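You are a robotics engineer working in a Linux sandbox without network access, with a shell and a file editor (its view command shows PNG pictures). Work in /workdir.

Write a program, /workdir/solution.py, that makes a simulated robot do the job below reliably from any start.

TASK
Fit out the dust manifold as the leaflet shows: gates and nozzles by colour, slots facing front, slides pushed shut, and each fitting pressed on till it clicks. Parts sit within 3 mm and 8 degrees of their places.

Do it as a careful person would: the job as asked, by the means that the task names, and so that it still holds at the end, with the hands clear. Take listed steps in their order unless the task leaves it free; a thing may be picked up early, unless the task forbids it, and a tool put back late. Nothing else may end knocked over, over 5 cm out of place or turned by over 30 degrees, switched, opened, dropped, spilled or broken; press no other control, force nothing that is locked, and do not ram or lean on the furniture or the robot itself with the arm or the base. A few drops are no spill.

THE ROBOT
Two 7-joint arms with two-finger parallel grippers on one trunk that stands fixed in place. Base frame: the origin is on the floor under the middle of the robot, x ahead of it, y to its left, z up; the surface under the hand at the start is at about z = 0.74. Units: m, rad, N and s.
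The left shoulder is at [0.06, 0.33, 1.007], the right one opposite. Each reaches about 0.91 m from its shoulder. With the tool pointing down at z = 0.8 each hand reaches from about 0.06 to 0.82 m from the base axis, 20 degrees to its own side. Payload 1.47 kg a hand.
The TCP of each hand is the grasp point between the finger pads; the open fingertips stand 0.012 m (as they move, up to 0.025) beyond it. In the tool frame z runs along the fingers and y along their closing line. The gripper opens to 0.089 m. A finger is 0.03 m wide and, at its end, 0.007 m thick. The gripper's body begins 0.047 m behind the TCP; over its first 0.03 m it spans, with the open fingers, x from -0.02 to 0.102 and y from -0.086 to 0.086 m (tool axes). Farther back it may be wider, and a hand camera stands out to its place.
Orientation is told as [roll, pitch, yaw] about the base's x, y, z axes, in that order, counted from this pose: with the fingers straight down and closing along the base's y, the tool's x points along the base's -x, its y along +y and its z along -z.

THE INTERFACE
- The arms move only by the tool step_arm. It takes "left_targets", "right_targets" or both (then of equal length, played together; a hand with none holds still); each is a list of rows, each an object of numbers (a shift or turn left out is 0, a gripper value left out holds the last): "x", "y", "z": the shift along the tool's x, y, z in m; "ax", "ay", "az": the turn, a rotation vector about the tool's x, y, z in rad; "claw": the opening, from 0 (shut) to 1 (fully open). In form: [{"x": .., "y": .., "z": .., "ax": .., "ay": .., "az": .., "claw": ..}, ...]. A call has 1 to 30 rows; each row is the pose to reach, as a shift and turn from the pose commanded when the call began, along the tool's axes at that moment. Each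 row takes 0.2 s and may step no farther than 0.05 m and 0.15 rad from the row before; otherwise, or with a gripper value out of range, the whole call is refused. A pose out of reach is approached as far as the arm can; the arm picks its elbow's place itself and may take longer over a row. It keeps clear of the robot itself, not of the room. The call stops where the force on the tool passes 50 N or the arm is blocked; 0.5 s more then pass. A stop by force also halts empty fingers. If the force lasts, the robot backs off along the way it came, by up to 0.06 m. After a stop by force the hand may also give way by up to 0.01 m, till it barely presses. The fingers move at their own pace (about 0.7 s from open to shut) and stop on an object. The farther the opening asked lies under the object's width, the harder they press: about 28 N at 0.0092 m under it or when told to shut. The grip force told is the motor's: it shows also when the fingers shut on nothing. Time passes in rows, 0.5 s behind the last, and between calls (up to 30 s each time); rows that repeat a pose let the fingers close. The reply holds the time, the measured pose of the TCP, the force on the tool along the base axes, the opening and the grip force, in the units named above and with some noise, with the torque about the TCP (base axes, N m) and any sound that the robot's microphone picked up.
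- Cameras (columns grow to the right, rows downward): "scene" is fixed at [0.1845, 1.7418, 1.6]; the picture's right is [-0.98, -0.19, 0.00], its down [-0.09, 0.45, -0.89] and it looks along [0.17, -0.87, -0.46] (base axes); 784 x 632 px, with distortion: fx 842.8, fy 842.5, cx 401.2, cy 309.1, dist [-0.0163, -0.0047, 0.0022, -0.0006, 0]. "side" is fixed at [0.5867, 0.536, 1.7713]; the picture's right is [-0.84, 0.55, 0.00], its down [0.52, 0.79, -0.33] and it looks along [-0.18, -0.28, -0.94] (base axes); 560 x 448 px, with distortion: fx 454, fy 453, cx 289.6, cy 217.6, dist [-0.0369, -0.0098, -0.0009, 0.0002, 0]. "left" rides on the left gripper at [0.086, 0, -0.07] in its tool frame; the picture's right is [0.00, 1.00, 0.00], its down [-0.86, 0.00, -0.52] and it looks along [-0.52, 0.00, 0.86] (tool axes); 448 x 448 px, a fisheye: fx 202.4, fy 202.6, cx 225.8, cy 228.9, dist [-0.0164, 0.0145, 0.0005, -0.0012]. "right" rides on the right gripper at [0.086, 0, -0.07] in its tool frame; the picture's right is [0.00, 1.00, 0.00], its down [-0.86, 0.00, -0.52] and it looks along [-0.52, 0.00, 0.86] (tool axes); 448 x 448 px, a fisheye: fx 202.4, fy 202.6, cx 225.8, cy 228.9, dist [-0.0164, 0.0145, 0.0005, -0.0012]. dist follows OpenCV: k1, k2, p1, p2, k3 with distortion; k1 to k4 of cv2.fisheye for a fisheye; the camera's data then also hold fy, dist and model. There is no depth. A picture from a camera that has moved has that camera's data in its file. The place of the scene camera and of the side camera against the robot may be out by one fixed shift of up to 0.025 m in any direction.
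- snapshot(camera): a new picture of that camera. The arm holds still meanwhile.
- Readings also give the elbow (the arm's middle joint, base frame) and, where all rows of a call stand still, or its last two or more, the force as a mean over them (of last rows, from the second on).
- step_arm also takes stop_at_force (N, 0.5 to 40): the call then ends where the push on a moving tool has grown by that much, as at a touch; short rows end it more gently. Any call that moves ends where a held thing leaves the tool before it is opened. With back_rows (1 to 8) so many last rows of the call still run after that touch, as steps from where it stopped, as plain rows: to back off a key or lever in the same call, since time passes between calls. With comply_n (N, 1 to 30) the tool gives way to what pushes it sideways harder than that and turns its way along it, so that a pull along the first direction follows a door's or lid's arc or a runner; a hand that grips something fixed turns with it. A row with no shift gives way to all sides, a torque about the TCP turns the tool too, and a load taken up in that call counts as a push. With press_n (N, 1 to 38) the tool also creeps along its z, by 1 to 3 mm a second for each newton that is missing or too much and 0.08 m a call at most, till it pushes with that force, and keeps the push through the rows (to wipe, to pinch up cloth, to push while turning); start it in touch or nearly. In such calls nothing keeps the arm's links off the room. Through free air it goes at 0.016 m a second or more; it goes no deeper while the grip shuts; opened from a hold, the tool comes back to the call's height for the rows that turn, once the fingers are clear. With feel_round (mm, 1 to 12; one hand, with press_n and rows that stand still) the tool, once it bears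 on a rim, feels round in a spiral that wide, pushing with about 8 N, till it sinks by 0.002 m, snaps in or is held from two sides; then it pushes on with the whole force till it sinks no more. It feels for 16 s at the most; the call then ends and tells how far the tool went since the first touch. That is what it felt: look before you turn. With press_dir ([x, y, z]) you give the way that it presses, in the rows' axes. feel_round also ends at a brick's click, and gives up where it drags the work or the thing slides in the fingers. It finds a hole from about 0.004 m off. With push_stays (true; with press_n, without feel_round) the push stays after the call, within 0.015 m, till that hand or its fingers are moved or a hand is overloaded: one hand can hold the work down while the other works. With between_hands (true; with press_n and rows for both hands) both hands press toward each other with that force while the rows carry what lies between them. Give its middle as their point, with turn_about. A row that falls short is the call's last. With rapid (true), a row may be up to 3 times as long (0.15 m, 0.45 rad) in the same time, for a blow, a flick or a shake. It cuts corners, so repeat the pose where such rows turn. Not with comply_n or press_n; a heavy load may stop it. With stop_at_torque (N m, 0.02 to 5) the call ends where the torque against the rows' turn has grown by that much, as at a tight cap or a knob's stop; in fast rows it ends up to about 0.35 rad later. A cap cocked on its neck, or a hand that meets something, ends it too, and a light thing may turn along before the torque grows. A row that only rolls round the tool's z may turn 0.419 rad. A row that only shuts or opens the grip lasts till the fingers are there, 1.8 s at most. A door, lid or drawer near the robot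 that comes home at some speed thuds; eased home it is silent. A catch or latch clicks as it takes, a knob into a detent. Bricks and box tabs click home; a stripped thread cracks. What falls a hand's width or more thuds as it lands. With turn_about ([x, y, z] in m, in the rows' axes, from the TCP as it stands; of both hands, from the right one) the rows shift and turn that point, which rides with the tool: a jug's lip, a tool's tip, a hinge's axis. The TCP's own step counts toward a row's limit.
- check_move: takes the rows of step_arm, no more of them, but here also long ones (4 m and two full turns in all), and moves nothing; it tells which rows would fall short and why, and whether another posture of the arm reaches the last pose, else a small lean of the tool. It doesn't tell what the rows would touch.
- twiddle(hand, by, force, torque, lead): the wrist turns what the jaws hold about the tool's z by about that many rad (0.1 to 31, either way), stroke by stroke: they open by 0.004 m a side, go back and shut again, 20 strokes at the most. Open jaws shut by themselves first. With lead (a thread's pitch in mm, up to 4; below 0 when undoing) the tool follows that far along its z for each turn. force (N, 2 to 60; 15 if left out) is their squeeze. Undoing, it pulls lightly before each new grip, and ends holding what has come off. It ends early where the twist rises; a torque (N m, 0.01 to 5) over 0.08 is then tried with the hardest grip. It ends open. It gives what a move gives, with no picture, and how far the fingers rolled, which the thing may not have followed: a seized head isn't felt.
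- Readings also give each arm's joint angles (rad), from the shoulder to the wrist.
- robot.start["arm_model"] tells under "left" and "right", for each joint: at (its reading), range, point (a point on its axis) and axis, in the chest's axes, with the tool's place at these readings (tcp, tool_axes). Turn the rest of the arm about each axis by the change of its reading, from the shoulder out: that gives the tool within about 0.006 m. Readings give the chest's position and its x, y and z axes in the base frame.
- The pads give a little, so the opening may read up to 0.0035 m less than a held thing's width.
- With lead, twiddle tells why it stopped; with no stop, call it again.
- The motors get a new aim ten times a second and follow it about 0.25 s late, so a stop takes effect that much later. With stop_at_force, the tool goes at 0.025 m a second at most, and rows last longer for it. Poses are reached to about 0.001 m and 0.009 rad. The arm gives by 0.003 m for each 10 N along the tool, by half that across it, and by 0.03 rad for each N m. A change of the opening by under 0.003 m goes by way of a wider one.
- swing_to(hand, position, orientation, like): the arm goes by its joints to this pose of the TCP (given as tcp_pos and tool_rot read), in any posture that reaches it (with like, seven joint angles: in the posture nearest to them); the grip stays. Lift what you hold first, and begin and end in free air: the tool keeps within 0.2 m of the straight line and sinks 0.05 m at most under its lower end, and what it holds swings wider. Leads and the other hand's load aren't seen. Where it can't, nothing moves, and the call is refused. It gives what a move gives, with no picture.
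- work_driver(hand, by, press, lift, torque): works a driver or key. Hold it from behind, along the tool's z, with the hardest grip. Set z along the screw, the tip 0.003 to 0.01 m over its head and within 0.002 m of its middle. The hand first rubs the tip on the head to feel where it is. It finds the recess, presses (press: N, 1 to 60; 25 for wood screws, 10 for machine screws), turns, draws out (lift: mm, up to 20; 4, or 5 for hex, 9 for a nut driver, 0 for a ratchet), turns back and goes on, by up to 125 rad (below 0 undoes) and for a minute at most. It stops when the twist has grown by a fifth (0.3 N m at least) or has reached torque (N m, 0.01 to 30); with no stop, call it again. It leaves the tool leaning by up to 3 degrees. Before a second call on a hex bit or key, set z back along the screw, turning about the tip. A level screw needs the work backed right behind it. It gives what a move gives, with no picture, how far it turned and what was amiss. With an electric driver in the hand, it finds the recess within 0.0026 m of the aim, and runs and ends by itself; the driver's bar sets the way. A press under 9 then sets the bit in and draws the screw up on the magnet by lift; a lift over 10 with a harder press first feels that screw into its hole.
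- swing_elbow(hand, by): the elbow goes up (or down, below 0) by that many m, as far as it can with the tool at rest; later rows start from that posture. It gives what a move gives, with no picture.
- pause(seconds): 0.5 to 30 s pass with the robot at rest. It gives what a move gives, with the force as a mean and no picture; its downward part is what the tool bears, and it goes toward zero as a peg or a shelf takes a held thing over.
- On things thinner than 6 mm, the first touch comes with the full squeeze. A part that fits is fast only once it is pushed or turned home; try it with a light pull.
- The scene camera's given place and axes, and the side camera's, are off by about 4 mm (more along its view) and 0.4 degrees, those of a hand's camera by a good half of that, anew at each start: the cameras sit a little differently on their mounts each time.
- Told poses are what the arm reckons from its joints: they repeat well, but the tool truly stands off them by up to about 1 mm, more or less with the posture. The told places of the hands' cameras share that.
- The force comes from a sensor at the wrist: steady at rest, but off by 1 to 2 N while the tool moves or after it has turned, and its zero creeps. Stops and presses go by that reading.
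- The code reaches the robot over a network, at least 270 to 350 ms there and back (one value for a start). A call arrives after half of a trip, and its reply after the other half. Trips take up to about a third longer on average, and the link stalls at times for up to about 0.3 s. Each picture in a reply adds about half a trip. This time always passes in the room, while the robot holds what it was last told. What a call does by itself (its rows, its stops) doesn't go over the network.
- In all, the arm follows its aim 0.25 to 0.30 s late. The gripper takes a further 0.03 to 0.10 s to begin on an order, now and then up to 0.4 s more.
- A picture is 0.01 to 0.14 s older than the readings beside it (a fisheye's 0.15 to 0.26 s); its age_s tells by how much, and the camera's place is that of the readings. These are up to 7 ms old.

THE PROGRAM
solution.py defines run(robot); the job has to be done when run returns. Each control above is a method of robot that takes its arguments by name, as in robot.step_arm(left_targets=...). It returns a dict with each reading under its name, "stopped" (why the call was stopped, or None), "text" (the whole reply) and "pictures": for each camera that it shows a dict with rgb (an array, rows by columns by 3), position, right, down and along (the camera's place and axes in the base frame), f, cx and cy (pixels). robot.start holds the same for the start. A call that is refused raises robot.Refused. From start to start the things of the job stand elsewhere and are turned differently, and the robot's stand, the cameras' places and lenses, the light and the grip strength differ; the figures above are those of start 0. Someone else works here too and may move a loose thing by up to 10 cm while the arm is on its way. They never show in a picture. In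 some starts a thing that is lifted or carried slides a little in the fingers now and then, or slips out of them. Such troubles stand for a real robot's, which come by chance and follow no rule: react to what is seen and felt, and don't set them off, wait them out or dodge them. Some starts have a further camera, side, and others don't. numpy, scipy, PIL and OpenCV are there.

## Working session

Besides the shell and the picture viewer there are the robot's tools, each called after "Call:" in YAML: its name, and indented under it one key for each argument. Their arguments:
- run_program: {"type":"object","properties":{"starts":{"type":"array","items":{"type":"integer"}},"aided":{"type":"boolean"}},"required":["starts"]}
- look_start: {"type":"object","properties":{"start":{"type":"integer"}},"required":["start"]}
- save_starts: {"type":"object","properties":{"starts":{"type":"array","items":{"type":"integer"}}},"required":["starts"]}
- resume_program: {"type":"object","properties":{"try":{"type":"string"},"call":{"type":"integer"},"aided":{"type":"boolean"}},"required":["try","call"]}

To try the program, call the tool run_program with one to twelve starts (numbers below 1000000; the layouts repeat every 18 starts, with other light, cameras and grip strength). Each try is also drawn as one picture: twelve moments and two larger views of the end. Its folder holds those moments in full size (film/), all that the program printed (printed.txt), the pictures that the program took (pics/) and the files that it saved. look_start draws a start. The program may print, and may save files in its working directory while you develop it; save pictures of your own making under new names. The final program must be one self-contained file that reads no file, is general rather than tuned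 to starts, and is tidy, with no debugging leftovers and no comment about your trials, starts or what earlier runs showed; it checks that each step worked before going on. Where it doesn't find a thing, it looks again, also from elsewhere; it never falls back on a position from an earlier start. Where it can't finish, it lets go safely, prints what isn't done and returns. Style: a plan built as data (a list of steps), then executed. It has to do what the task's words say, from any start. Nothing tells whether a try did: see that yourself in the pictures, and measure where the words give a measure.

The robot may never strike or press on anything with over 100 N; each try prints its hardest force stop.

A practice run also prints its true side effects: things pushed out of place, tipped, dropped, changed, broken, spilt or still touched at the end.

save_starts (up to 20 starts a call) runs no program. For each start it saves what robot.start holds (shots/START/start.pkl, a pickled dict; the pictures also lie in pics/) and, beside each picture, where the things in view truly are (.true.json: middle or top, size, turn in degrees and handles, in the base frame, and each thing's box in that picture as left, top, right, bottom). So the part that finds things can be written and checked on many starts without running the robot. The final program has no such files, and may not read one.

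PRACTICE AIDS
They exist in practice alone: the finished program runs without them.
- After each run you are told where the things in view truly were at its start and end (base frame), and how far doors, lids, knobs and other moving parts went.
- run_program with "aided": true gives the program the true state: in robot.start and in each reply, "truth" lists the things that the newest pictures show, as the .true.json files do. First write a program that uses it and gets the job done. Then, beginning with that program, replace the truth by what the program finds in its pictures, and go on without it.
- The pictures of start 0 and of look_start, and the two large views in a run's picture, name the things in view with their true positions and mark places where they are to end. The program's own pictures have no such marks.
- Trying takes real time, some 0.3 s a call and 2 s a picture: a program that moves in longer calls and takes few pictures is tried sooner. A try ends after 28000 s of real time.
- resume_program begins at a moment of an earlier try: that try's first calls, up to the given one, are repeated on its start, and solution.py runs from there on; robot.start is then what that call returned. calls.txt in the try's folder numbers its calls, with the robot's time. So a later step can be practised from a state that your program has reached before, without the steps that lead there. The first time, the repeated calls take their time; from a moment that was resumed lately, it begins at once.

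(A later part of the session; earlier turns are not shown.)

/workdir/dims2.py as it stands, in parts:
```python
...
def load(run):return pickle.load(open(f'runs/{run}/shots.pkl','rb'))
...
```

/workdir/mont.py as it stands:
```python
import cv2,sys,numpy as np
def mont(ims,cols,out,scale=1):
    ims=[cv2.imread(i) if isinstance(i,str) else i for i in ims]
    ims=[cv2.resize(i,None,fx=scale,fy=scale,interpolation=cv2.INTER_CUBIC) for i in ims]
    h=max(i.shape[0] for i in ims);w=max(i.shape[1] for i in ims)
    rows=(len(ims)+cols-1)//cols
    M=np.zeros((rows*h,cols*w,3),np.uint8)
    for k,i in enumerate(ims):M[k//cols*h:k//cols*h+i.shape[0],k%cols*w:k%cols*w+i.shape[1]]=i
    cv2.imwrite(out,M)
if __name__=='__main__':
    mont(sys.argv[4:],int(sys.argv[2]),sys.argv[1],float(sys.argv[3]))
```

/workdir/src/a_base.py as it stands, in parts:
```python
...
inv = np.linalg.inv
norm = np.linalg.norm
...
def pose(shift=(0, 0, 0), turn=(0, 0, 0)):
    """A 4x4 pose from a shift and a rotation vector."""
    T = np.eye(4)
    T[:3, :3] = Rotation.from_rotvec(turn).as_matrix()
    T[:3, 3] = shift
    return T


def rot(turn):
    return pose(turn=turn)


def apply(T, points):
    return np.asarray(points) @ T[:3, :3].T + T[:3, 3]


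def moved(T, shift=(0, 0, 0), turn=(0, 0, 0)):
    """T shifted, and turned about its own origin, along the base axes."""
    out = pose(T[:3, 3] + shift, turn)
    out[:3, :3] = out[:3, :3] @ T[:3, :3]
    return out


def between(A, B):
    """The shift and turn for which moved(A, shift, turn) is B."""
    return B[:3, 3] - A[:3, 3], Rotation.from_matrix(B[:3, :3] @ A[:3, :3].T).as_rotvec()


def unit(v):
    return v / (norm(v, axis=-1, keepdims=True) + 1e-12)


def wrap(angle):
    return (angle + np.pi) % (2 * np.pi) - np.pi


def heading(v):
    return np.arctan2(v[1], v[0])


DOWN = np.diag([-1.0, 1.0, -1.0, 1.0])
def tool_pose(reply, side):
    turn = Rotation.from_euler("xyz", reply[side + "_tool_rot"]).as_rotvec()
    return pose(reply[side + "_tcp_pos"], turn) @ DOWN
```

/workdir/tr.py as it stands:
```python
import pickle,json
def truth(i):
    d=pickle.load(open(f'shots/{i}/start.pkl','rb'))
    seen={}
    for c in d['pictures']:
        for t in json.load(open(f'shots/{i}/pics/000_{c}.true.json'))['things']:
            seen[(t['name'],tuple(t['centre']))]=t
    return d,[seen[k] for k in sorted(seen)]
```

View /workdir/v/a.png

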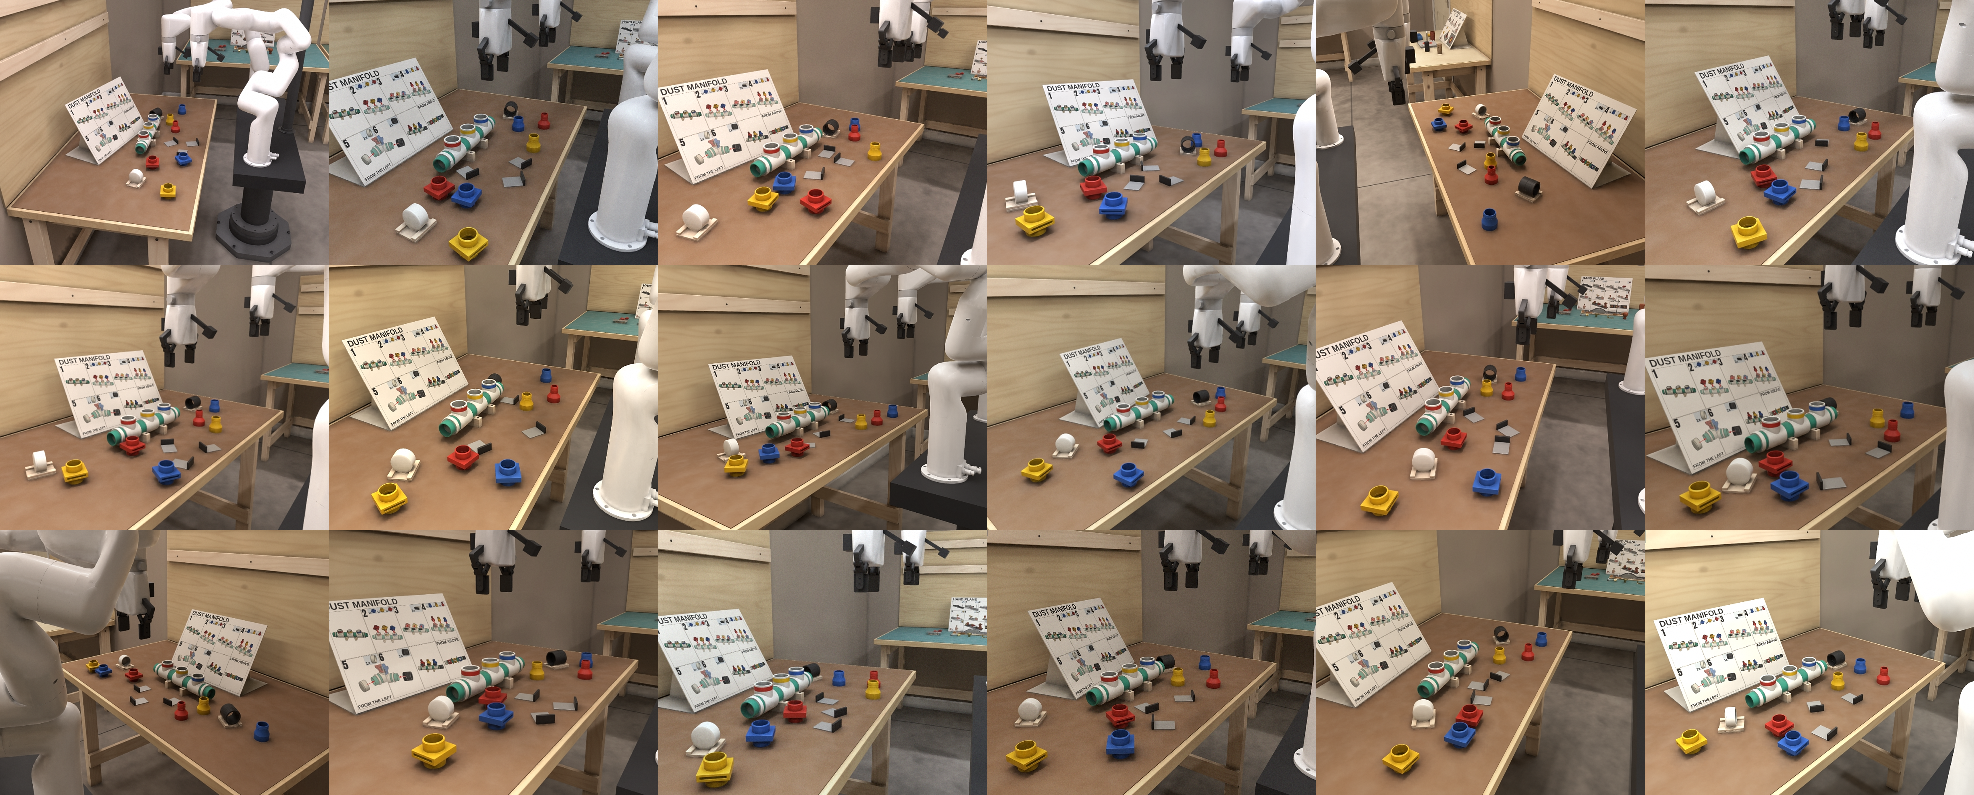

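View /workdir/v/b.png

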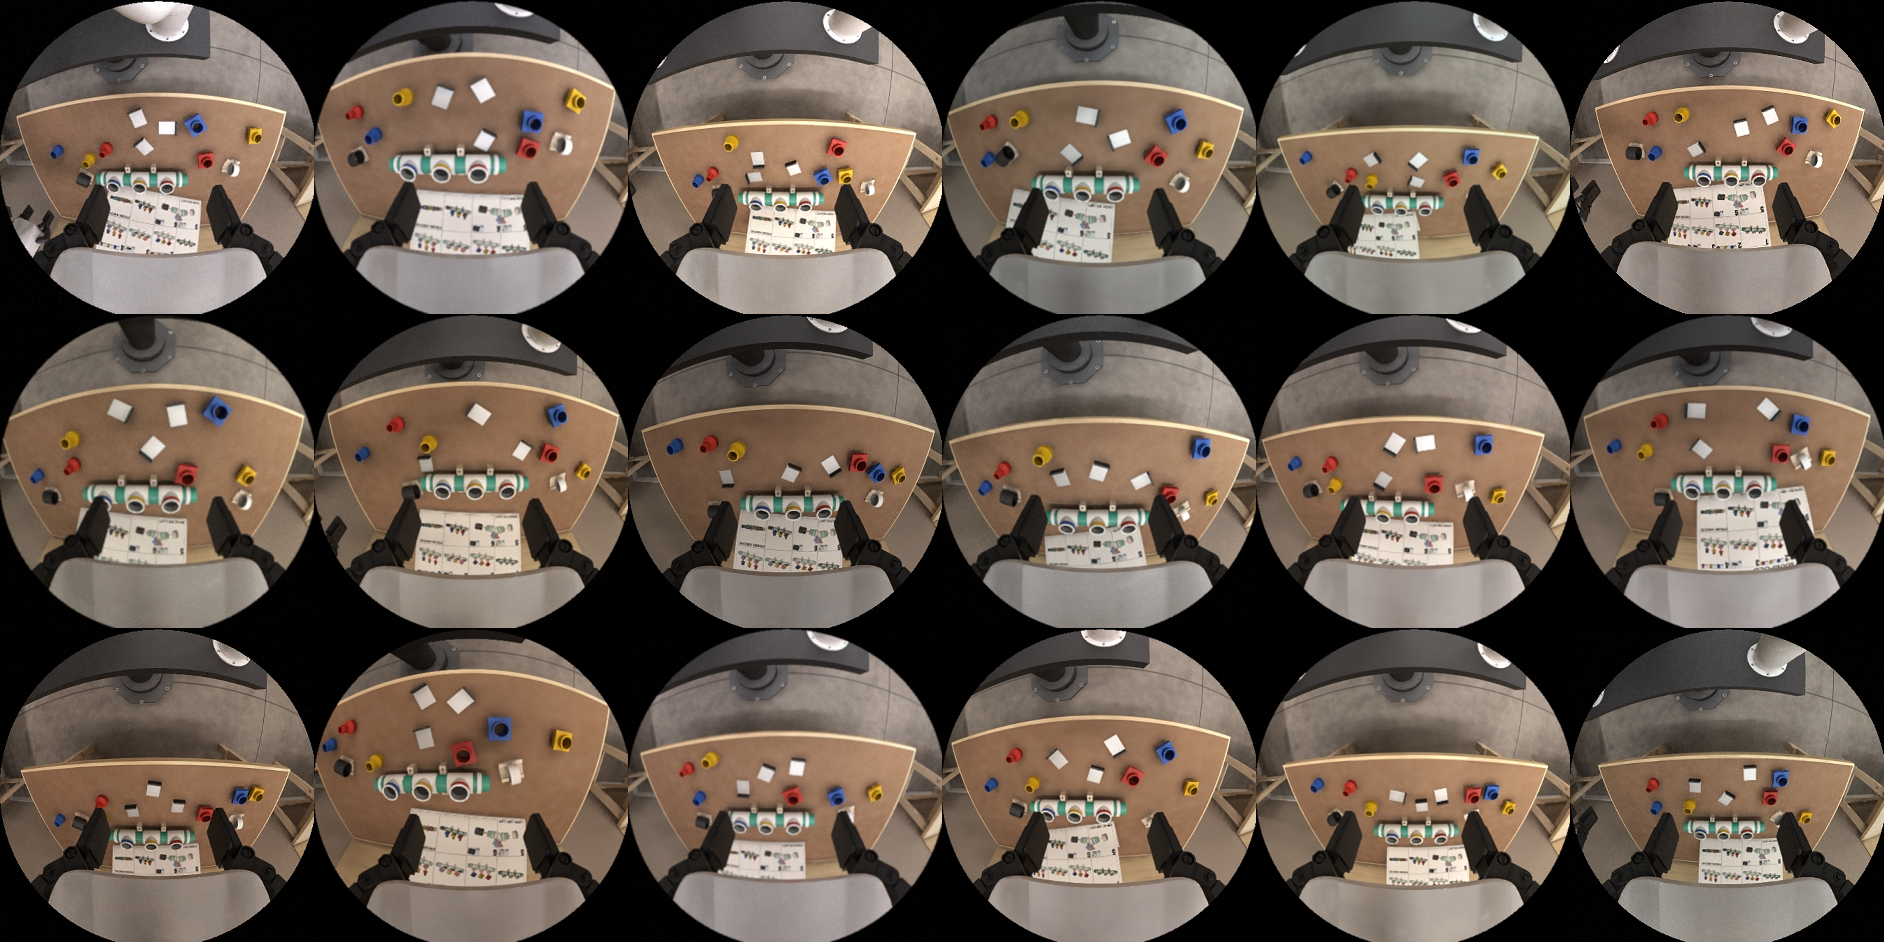

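```bash
cd /workdir && cat > ld2.py <<'E'
import pickle,cv2,sys,numpy as np
from mont import mont
S=pickle.load(open(f'runs/{sys.argv[1]}/shots.pkl','rb'))
ims=[]
for i,(t,sd,r) in enumerate(S):
    if sd not in('left','right'):continue
    im=r['pictures'][sd]['rgb'][...,::-1].copy();cv2.putText(im,f'{i} {t}',(4,18),0,.6,(255,255,255),2);ims.append(im)
mont(ims,int(sys.argv[2]),'v/a.png',float(sys.argv[3]))
print(S[0][2]['pictures'][S[0][1]].keys())
E
python ld2.py 004_start1 6 .72; python - <<'E'
from tr import truth
import numpy as np
d,t=truth(1)
print([k for k in d]);print(t[0]);print(d['arm_model'])
E
```

```text
dict_keys(['position', 'right', 'down', 'along', 'f', 'cx', 'cy', 'fy', 'dist', 'model', 'age_s', 'rgb'])
['stopped', 'text', 't', 'left_tcp_pos', 'left_tool_rot', 'left_contact_force', 'left_torque', 'left_finger_gap', 'left_grip_force', 'left_joint angles', 'left_elbow', 'right_tcp_pos', 'right_tool_rot', 'right_contact_force', 'right_torque', 'right_finger_gap', 'right_grip_force', 'right_joint angles', 'right_elbow', 'chest position', 'chest axes', 'pictures', 'arm_model']
{'name': 'blast gate', 'centre': [0.337, 0.516, 0.765], 'size': [0.056, 0.058, 0.05], 'yaw': -108.0, 'tilt': 0, 'foot_top_z': [0.74, 0.79], 'box': [299, 46, 323, 78]}
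{'left': {'at': [0.65206, -0.40422, -0.2817, 2.19685, -0.11065, 1.335, -2.72271], 'range': [[-3.05433, 3.05433], [-2.02458, 2.05949], [-3.05433, 3.05433], [-0.05236, 3.15905], [-3.05433, 3.05433], [-1.65806, 3.10669], [-3.05433, 3.05433]], 'point': [[0.06, 0.33, 0.0], [0.06, 0.33, 0.0], [-0.0316, 0.3999, 0.2694], [0.0141, 0.3834, 0.2892], [0.3384, 0.2488, 0.2845], [0.3384, 0.2488, 0.2845], [0.4079, 0.2177, 0.1876]], 'axis': [[0.0, 0.0, -1.0], [0.6068, 0.7949, 0.0], [0.3127, -0.2387, -0.9194], [0.3798, 0.9186, -0.1093], [-0.8887, 0.3951, 0.2325], [0.4058, 0.914, -0.002], [-0.0002, 0.0023, 1.0]], 'slides': [False, False, False, False, False, False, False], 'tcp': [0.4079, 0.2174, 0.0378], 'tool_axes': [[-1.0, -0.001, -0.0002], [-0.001, 1.0, -0.0023], [0.0002, -0.0023, -1.0]]}, 'right': {'at': [1.0636, -0.42953, -0.39584, 2.11394, -0.16284, 1.42977, -2.41833], 'range': [[-3.05433, 3.05433], [-2.02458, 2.05949], [-3.05433, 3.05433], [-0.05236, 3.15905], [-3.05433, 3.05433], [-1.65806, 3.10669], [-3.05433, 3.05433]], 'point': [[0.06, -0.33, 0.0], [0.06, -0.33, 0.0], [0.0007, -0.4367, 0.2664], [0.0398, -0.408, 0.2866], [0.3103, -0.1858, 0.314], [0.3103, -0.1858, 0.314], [0.3672, -0.1355, 0.217]], 'axis': [[0.0, 0.0, 1.0], [-0.8741, 0.4858, 0.0], [-0.2023, -0.364, 0.9091], [-0.6362, 0.7546, 0.1606], [0.7419, 0.6555, -0.1409], [-0.6621, 0.7494, 0.0001], [-0.0003, -0.0001, -1.0]], 'slides': [False, False, False, False, False, False, False], 'tcp': [0.3672, -0.1355, 0.0672], 'tool_axes': [[-1.0, -0.0003, 0.0003], [-0.0003, 1.0, -0.0001], [-0.0003, -0.0001, -1.0]]}}
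```

View /workdir/v/a.png

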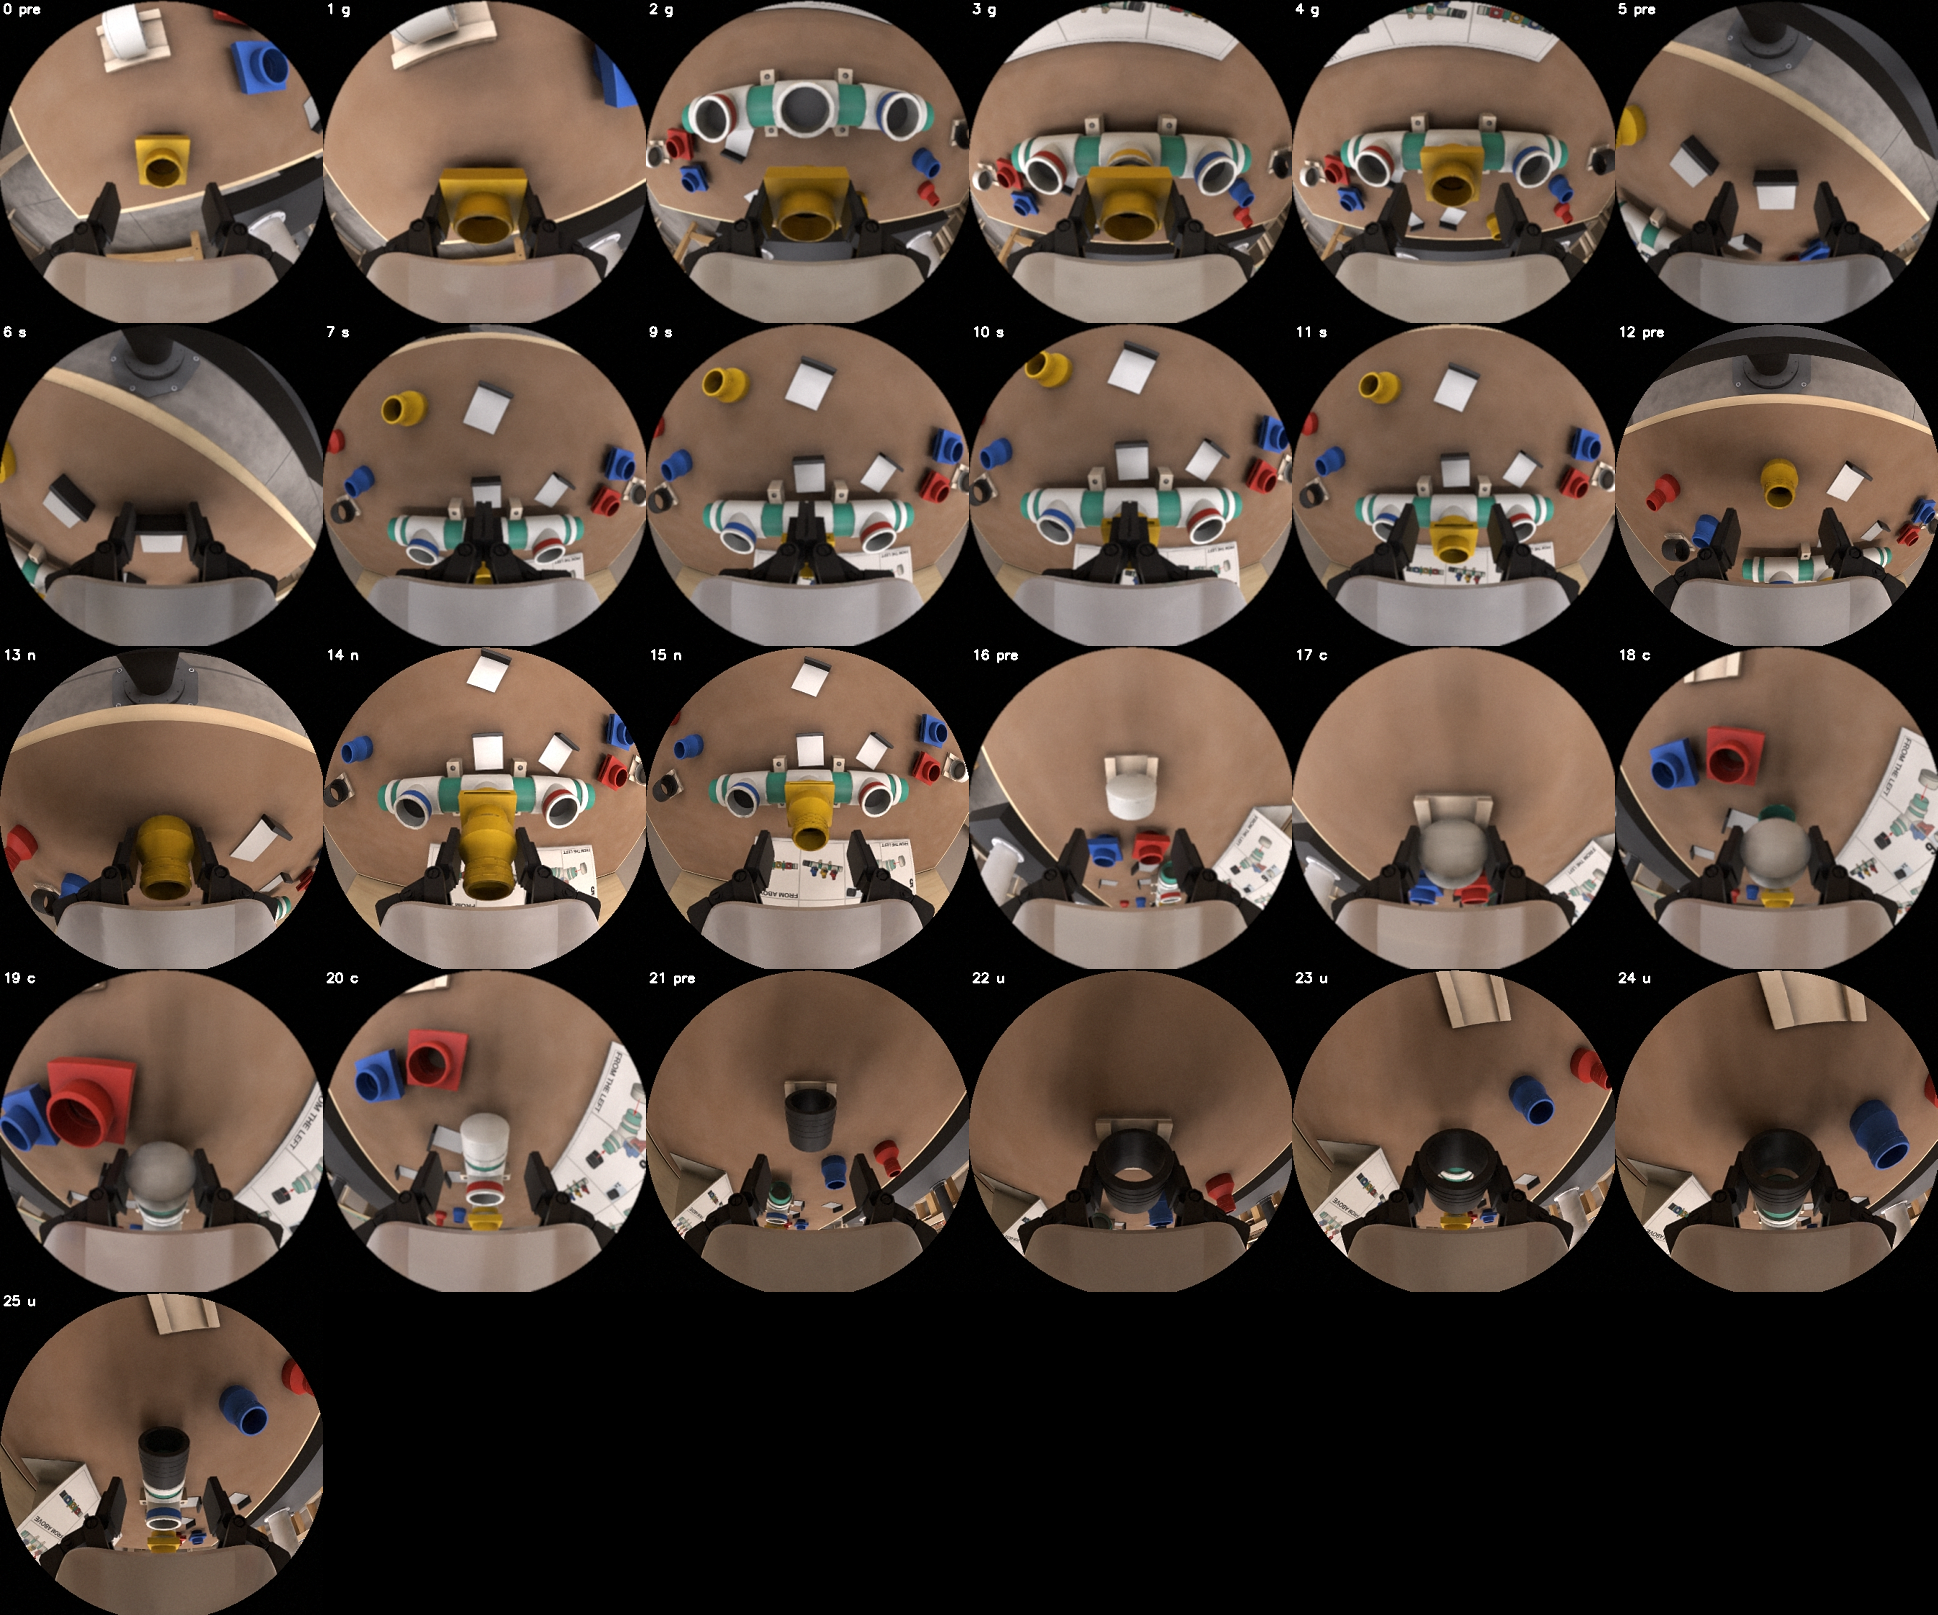

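```bash
cd /workdir && python ld2.py 003_start1 9 .48; python - <<'E'
from tr import truth
import numpy as np
for i in range(18):
    d,t=truth(i)
    print(i,d['left_tcp_pos'],d['right_tcp_pos'],d['chest position'],np.round(d['left_joint angles'],1),np.round(d['right_joint angles'],1))
E
```

```text
dict_keys(['position', 'right', 'down', 'along', 'f', 'cx', 'cy', 'fy', 'dist', 'model', 'age_s', 'rgb'])
0 [0.3482, 0.3047, 1.1176] [0.5424, -0.0446, 1.0234] [0.0001, -0.0001, 1.0072] [-1.  -0.8  0.6  2.1  0.4  1.8  2.7] [ 0.1  0.3  0.5  1.5 -0.2  1.4 -2.5]
1 [0.4078, 0.2175, 1.0449] [0.3673, -0.1351, 1.0742] [0.0001, -0.0, 1.007] [ 0.7 -0.4 -0.3  2.2 -0.1  1.3 -2.7] [ 1.1 -0.4 -0.4  2.1 -0.2  1.4 -2.4]
2 [0.3569, 0.16, 1.1059] [0.4079, -0.2191, 1.0685] [0.0, -0.0001, 1.0069] [ 1.1 -0.5 -0.4  2.1 -0.2  1.5 -2.4] [ 1.4 -0.6 -0.8  2.1 -0.4  1.5 -2.4]
3 [0.4841, 0.0886, 1.0484] [0.4484, -0.3575, 1.021] [-0.0002, 0.0001, 1.007] [ 0.4  0.   0.1  1.8 -0.   1.3 -2.6] [-1.  -0.4  0.8  2.2  0.3  1.3  2.8]
4 [0.3814, 0.0903, 1.1073] [0.3262, -0.2165, 1.1259] [0.0001, -0.0, 1.0069] [ 0.7 -0.3 -0.   1.9 -0.   1.5 -2.5] [ 1.1 -0.7 -0.4  2.1 -0.3  1.7 -2.4]
5 [0.3711, 0.125, 1.1254] [0.4262, -0.1811, 1.0736] [0.0002, -0.0001, 1.0068] [ 1.  -0.4 -0.4  1.9 -0.1  1.6 -2.4] [ 1.4 -0.5 -0.8  2.  -0.3  1.5 -2.4]
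6 [0.5124, 0.1007, 1.0296] [0.4071, -0.2205, 1.1009] [-0.0002, -0.0, 1.0071] [ 0.1  0.1  0.4  1.7 -0.   1.3 -2.6] [ 1.4 -0.6 -0.8  2.  -0.4  1.6 -2.4]
7 [0.3692, 0.1306, 1.0802] [0.4401, -0.143, 1.0624] [-0.0001, 0.0, 1.007] [ 1.1 -0.4 -0.4  2.1 -0.2  1.4 -2.4] [ 1.4 -0.3 -0.9  2.  -0.2  1.4 -2.5]
8 [0.4087, 0.217, 1.0516] [0.3705, -0.1273, 1.1004] [-0.0001, 0.0, 1.007] [ 0.7 -0.4 -0.3  2.2 -0.1  1.4 -2.7] [ 1.  -0.4 -0.4  2.  -0.1  1.5 -2.4]
9 [0.4199, 0.1955, 1.0196] [0.4436, -0.1316, 1.0294] [-0.0001, -0.0, 1.0069] [ 1.5 -0.6 -0.9  2.2 -0.4  1.4 -2.4] [ 0.9 -0.2 -0.4  2.  -0.1  1.3 -2.6]
10 [0.4209, 0.1932, 1.0632] [0.4026, -0.2279, 1.0377] [0.0, -0.0, 1.0068] [ 0.7 -0.3 -0.3  2.1 -0.1  1.4 -2.7] [ 1.3 -0.7 -0.8  2.2 -0.5  1.4 -2.4]
11 [0.4134, 0.2084, 1.0865] [0.3682, -0.133, 1.0739] [-0.0, 0.0001, 1.007] [ 0.7 -0.4 -0.3  2.1 -0.1  1.4 -2.7] [ 1.1 -0.4 -0.4  2.1 -0.2  1.4 -2.4]
12 [0.3737, 0.1178, 1.0715] [0.3503, -0.1751, 1.1136] [-0.0001, 0.0, 1.0071] [ 0.9 -0.4 -0.3  2.1 -0.1  1.4 -2.5] [ 1.1 -0.6 -0.4  2.1 -0.2  1.6 -2.4]
13 [0.4915, 0.3163, 1.0428] [0.4292, -0.1755, 1.0562] [0.0002, -0.0001, 1.0069] [ 1.3 -0.4 -1.1  2.  -0.3  1.4 -2.8] [ 1.5 -0.5 -0.9  2.1 -0.4  1.4 -2.4]
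14 [0.4147, 0.206, 1.0853] [0.3687, -0.1303, 1.1041] [-0.0001, 0.0, 1.007] [ 0.7 -0.4 -0.3  2.  -0.1  1.4 -2.7] [ 1.  -0.4 -0.4  2.  -0.1  1.5 -2.4]
15 [0.4133, 0.3203, 1.0921] [0.3723, -0.122, 1.1145] [-0.0, 0.0, 1.007] [ 1.4 -0.8 -0.8  2.  -0.6  1.7 -2.5] [ 1.  -0.4 -0.3  2.  -0.1  1.5 -2.4]
16 [0.3834, 0.0777, 1.0991] [0.336, -0.2009, 1.1192] [-0.0, 0.0002, 1.0069] [ 0.8 -0.2 -0.1  1.9 -0.   1.5 -2.5] [ 1.1 -0.6 -0.4  2.1 -0.3  1.6 -2.4]
17 [0.3309, 0.2094, 1.126] [0.3789, -0.0994, 1.0748] [0.0001, 0.0001, 1.0071] [ 1.3 -0.7 -0.5  2.1 -0.3  1.7 -2.3] [ 0.8 -0.3 -0.2  2.  -0.1  1.4 -2.5]
```

View /workdir/v/a.png

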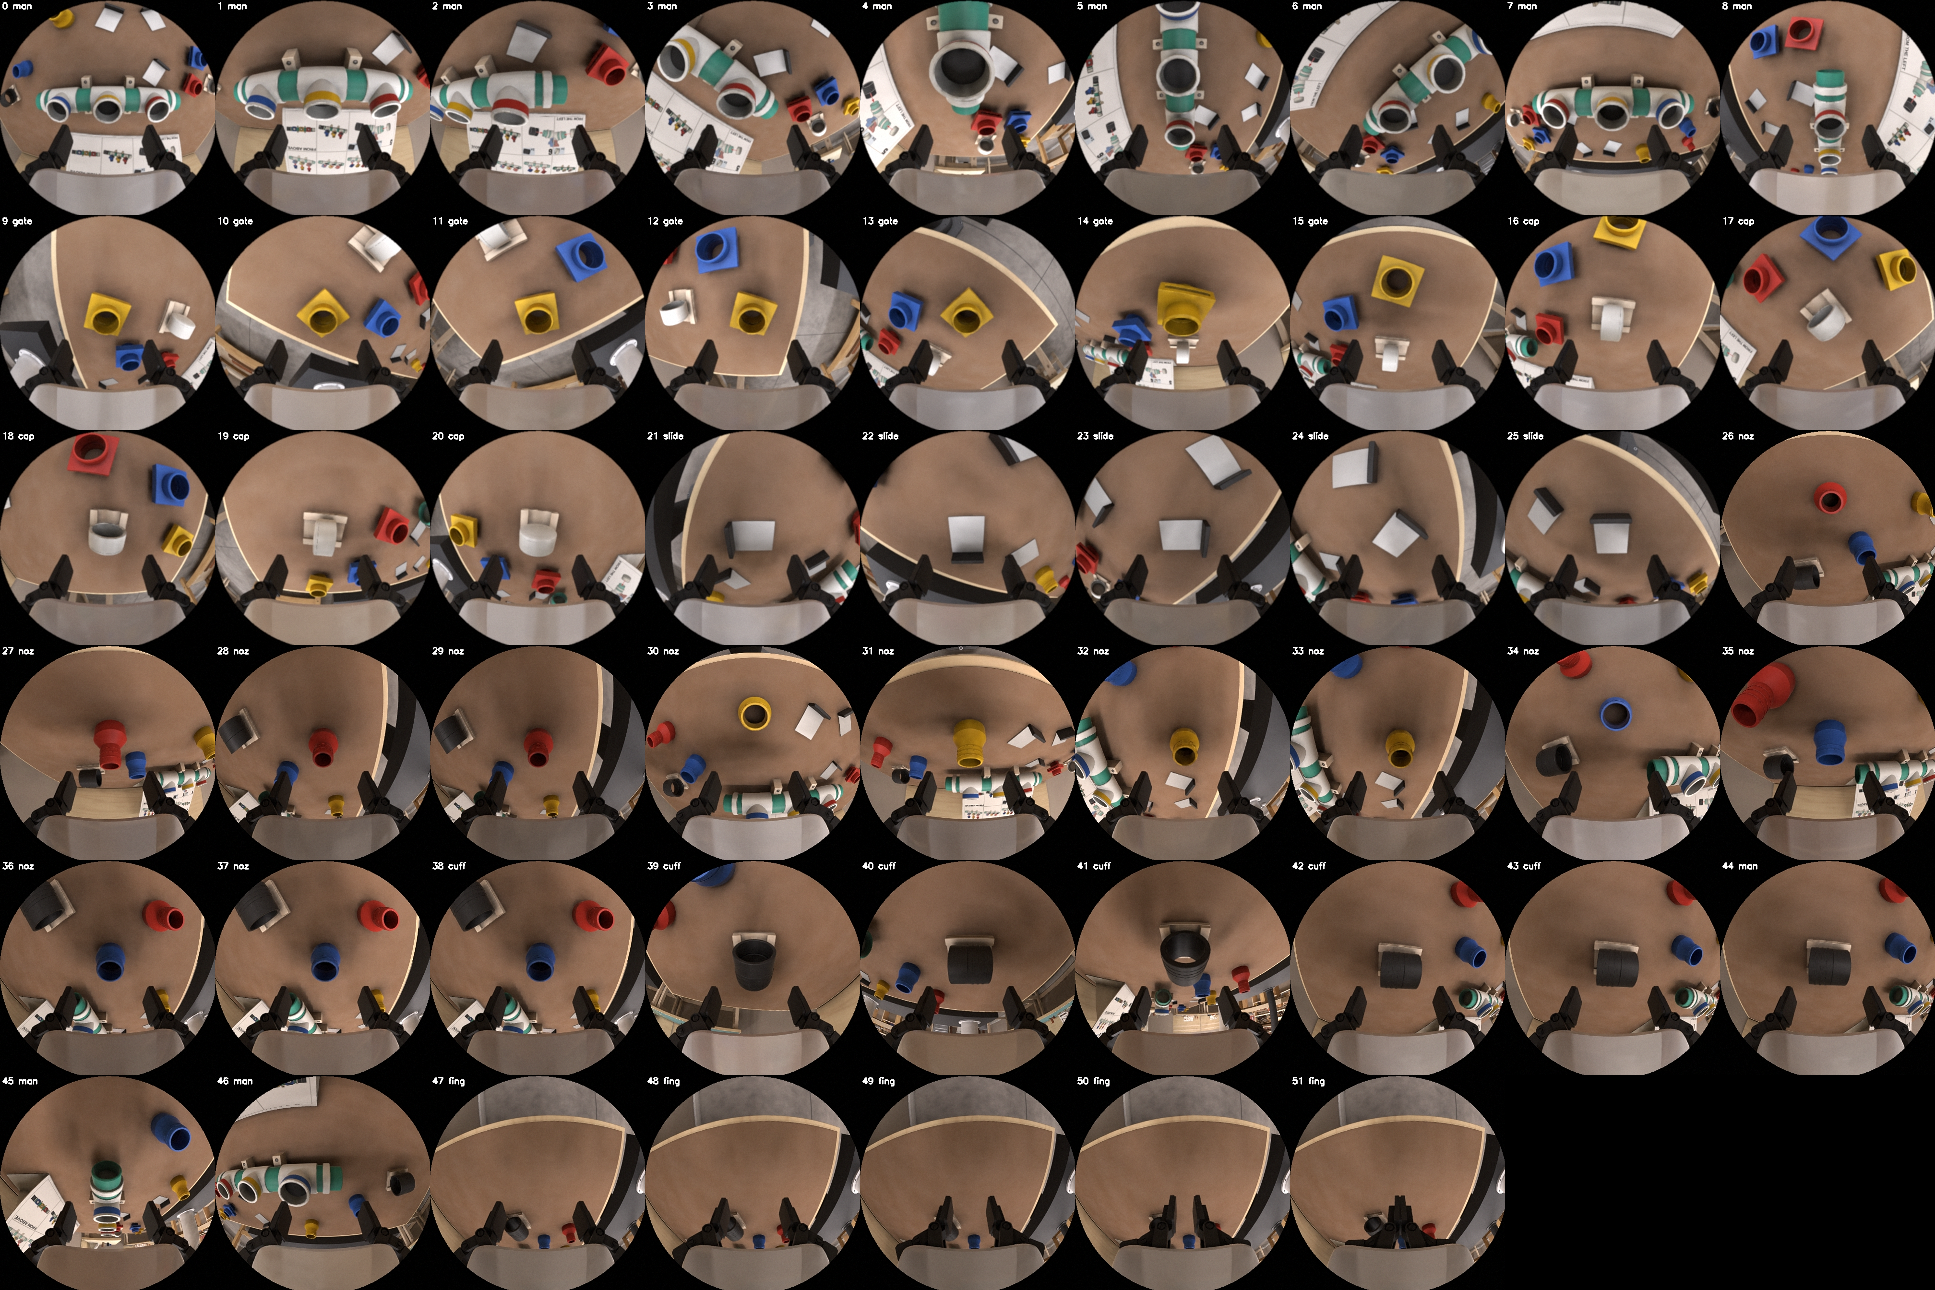

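```bash
cd /workdir && cat > src/f_arm.py <<'E'
# ---------------------------------------------------------------- arms

OPEN = 0.0889
REACH = 0.649                # from the shoulder to the wrist
MID_TWIST = 2.5              # the twist in the middle of the last joint's range
POSTURE = [0.6, -0.3, -0.8, 2.0, -0.3, 1.2, -1.0]


class Setback(Exception):
    """Something did not go as meant; the step has to be tried anew."""


class Arm:
    def __init__(self, robot, side):
        self.robot, self.side, self.sign = robot, side, 1 if side == "left" else -1
        start, picture = robot.start, robot.start["pictures"][side]
        self.shoulder = np.add(start["chest position"], start["arm_model"][side]["point"][0])
        self.load = None             # the part held
        self.grip = np.eye(4)        # its pose in the tool's frame
        self.read(start)
        self.aim, self.arrivals = self.T, 1
        camera = pose(picture["position"], Rotation.from_matrix(
            np.transpose([picture["right"], picture["down"], picture["along"]])).as_rotvec())
        self.mount = inv(self.T) @ camera

    def read(self, reply):
        self.T = tool_pose(reply, self.side)
        self.gap = reply[self.side + "_finger_gap"]
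        self.stopped = reply["stopped"]
        self.heard = str(reply.get("heard") or "")
        if self.load:
            self.load.T = self.T @ self.grip

    # A tool pose is handled as place, lean and twist. The twist counts from the
    # direction of the arm, so ways between poses never cross the wrist's stop.

    def bearing(self, place, axis):
        return heading((place - 0.247 * axis - self.shoulder).T)

    def split(self, T):
        place, axis = T[..., :3, 3], T[..., :3, 2]
        lean = unit(np.cross(axis, Z)) * np.arccos(np.clip(-axis[..., 2:], -1, 1))
        yaw = heading(Rotation.from_rotvec(-lean).apply(-T[..., :3, 0]).T)
        twist = MID_TWIST + wrap(self.sign * (yaw - self.bearing(place, axis)) - MID_TWIST)
        return np.concatenate([place, lean, twist[..., None]], -1)

    def join(self, values):
        leaning = pose(values[:3], values[3:6])
        yaw = self.bearing(values[:3], -leaning[:3, 2]) + self.sign * values[6]
        return leaning @ rot(yaw * Z) @ DOWN

    def way(self, start, end, stride=0.04, turn=0.13):
        """Poses that lead from start to end."""
        a, b = self.split(start), self.split(end)
        step = b - a
        yaw = self.sign * step[6] + self.bearing(b[:3], end[:3, 2]) - self.bearing(a[:3], start[:3, 2])
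        for n in itertools.count(1 + int(max(norm(step[:3]) / stride, abs(yaw) / turn))):
            poses = [self.join(a + step * i / n) for i in range(n + 1)]
            if all(norm(between(A, B)[1]) <= turn for A, B in zip(poses, poses[1:])):
                return poses[1:]

    def strain(self, poses):
        """How awkward each pose is for the arm; infinite out of reach."""
        values, axis = self.split(poses), poses[..., :3, 2]
        out = values[..., :3] - 0.247 * axis - self.shoulder
        level = unit(out * (1, 1, 0))
        offset = unit(level - axis * (level * axis).sum(-1, keepdims=True))
        spare = REACH - norm(out - 0.076 * offset, axis=-1)
        near = np.maximum(0.30 - norm(out[..., :2], axis=-1), 0)
        twist, lean = abs(values[..., 6] - MID_TWIST), norm(values[..., 3:6], axis=-1)
        cost = (2 * lean ** 2 + (np.maximum(0.05 - spare, 0) / 0.03) ** 2 + (near / 0.08) ** 2
                + (np.maximum(twist - 2.4, 0) / 0.3) ** 2)
        return np.where((spare < 0.008) | (twist > 2.9) | (lean > 1.1) | (near > 0.15), np.inf, cost)

    def targets(self, poses, gap=None):
        rows = []
        for T in poses:
            step = inv(self.aim) @ T
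            values = [*step[:3, 3], *Rotation.from_matrix(step[:3, :3]).as_rotvec()]
            rows.append(dict(zip(("x", "y", "z", "ax", "ay", "az"), map(float, values))))
            if gap is not None:
                rows[-1]["claw"] = float(min(gap / OPEN, 1))
        return {self.side + "_targets": rows}

    def can_follow(self, stations):
        poses = [self.aim]
        for T in stations:
            poses += self.way(poses[-1], T, 0.4, 1.2)
        return "fall short" not in str(self.robot.check_move(**self.targets(poses[1:31])))

    def send(self, poses, gap=None, along=None, **options):
        """One call of step_arm. A move by feel ends somewhere on its line along."""
        self.read(self.robot.step_arm(**self.targets(poses, gap), **options))
        shift, turn = between(poses[-1], self.T)
        # Rows count from the commanded pose, which is not told. The arm comes to
        # rest around it, so it is estimated as a running mean over the arrivals.
        if along is not None:
            self.aim, self.arrivals = moved(poses[-1], along * (shift @ along)), 1
            shift, turn = between(self.aim, self.T)
        if "measured one" in str(self.stopped) or norm(shift) > 0.005 or norm(turn) > 0.05:
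            self.aim, self.arrivals = self.T, 1
        elif along is None:
            self.arrivals = min(self.arrivals + 1, 6)
            self.aim = moved(poses[-1], shift / self.arrivals, turn / self.arrivals)
        if self.load and self.gap < self.load.width - 0.005:
            part, self.load = self.load, None
            part.known = False
            raise Setback(f"the {part.name} left the fingers")

    def go(self, *stations, gap=None, stride=0.04):
        poses = [self.aim]
        for T in stations:
            poses += self.way(poses[-1], T, stride) + [T]
        for i in range(1, len(poses), 30):
            chunk = poses[i:i + 30]
            self.send(chunk, gap)
            shift, turn = between(chunk[-1], self.T)
            if self.stopped or norm(shift) > 0.005 or norm(turn) > 0.05:
                raise Setback(f"the {self.side} arm did not get there: {self.stopped or 'it fell short'}")

    def feel(self, direction, distance, force, stride=0.002):
        """Goes straight on till a touch; tells whether there was one."""
        n = int(np.clip(np.ceil(distance / stride), 1, 30))
        poses = [moved(self.aim, direction * distance * (i + 1) / n) for i in range(n)]
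        self.send(poses, along=direction, stop_at_force=force)
        return bool(self.stopped)

    def press(self, direction, force, **options):
        self.send([self.aim] * 6, along=direction, press_n=force,
                  press_dir=(direction @ self.aim[:3, :3]).tolist(), **options)

    def set_gap(self, gap):
        self.send([self.aim], gap, along=np.zeros(3))

    def swing(self, T):
        angles = Rotation.from_matrix((T @ DOWN)[:3, :3]).as_euler("xyz")
        self.read(self.robot.swing_to(hand=self.side, position=T[:3, 3].tolist(),
                                      orientation=angles.tolist(), like=POSTURE))
        self.aim, self.arrivals = self.T, 1


E
cat > rec.py <<'E'
import pickle as _pk, time as _tm, traceback as _tb
class _Rec:
    def __init__(s,robot):
        s._r=robot;s.start=robot.start;s.Refused=robot.Refused;s.log=[('start',{},s._pack(robot.start))]
    def _pack(s,r):
        if not isinstance(r,dict):return r
        r=dict(r)
        if r.get('pictures'):r['pictures']={c:dict(p,rgb=cv2.imencode('.png',p['rgb'])[1]) for c,p in r['pictures'].items() if c in('left','right')}
        return r
    def __getattr__(s,n):
        def f(**k):
            try:r=getattr(s._r,n)(**k)
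            except s.Refused as e:
                s.log.append((n,k,('refused',str(e))));raise
            s.log.append((n,k,s._pack(r)));return r
        return f
_run=run
def run(robot):
    global _REC
    _REC=r=_Rec(robot);t=_tm.process_time()
    try:_run(r)
    except Exception:_tb.print_exc();print(_tb.format_exc()[-600:])
    finally:
        _pk.dump(r.log,open('log.pkl','wb'));print('calls',len(r.log),'pics',sum(l[0]=='snapshot' for l in r.log),'cpu %.0f'%(_tm.process_time()-t))
E
cat > ex1.py <<'E'
def run(robot):
    L,R=Arm(robot,'left'),Arm(robot,'right');things={}
    def note(r):
        for t in r.get('truth') or []:things[(t['name'],)+tuple(np.round(t['centre'][:2],2))]=t
    def snap(a):note(robot.snapshot(camera=a.side))
    def P(x,y,z,yaw=0):return pose((x,y,z),(0,0,yaw))@DOWN
    park={a:a.join(np.array([.30,a.sign*.58,1.05,0,0,0,1.2])) for a in(L,R)}
    note(robot.start)
    for a in(L,R):a.swing(park[a])
    for a in(R,L):
        a.go(P(.52,.28 if a is L else -.12,1.0));snap(a);a.set_gap(.045);snap(a);a.set_gap(OPEN)
        seen=[]
        for t in list(things.values()):
            c=np.array(t['centre'])
            if t['name'] not in(('blast gate','pipe end cap') if a is L else('vacuum hose cuff',)):continue
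            if any(norm(c-s)<.03 for s in seen):continue
            seen.append(c)
            for tw in ((.2,1.8,3.4) if len(seen)%2 else (4.2,2.6,1.0))[:3 if 'gate' in t['name'] else 2]:
                T=a.join(np.r_[c[:2],.87,0,0,0,tw]);T=moved(T,.07*T[:3,0] if 'gate' in t['name'] else .02*T[:3,0])
                if not np.isfinite(a.strain(T)) or T[0,3]+.1*max(T[0,0],0)>.74:continue
                try:a.go(T);snap(a)
                except Setback as e:print(e)
        a.go(moved(a.aim,.1*Z),park[a])
E
cat src/a_base.py src/f_arm.py ex1.py rec.py > solution.py
```

```text
(no output)
```

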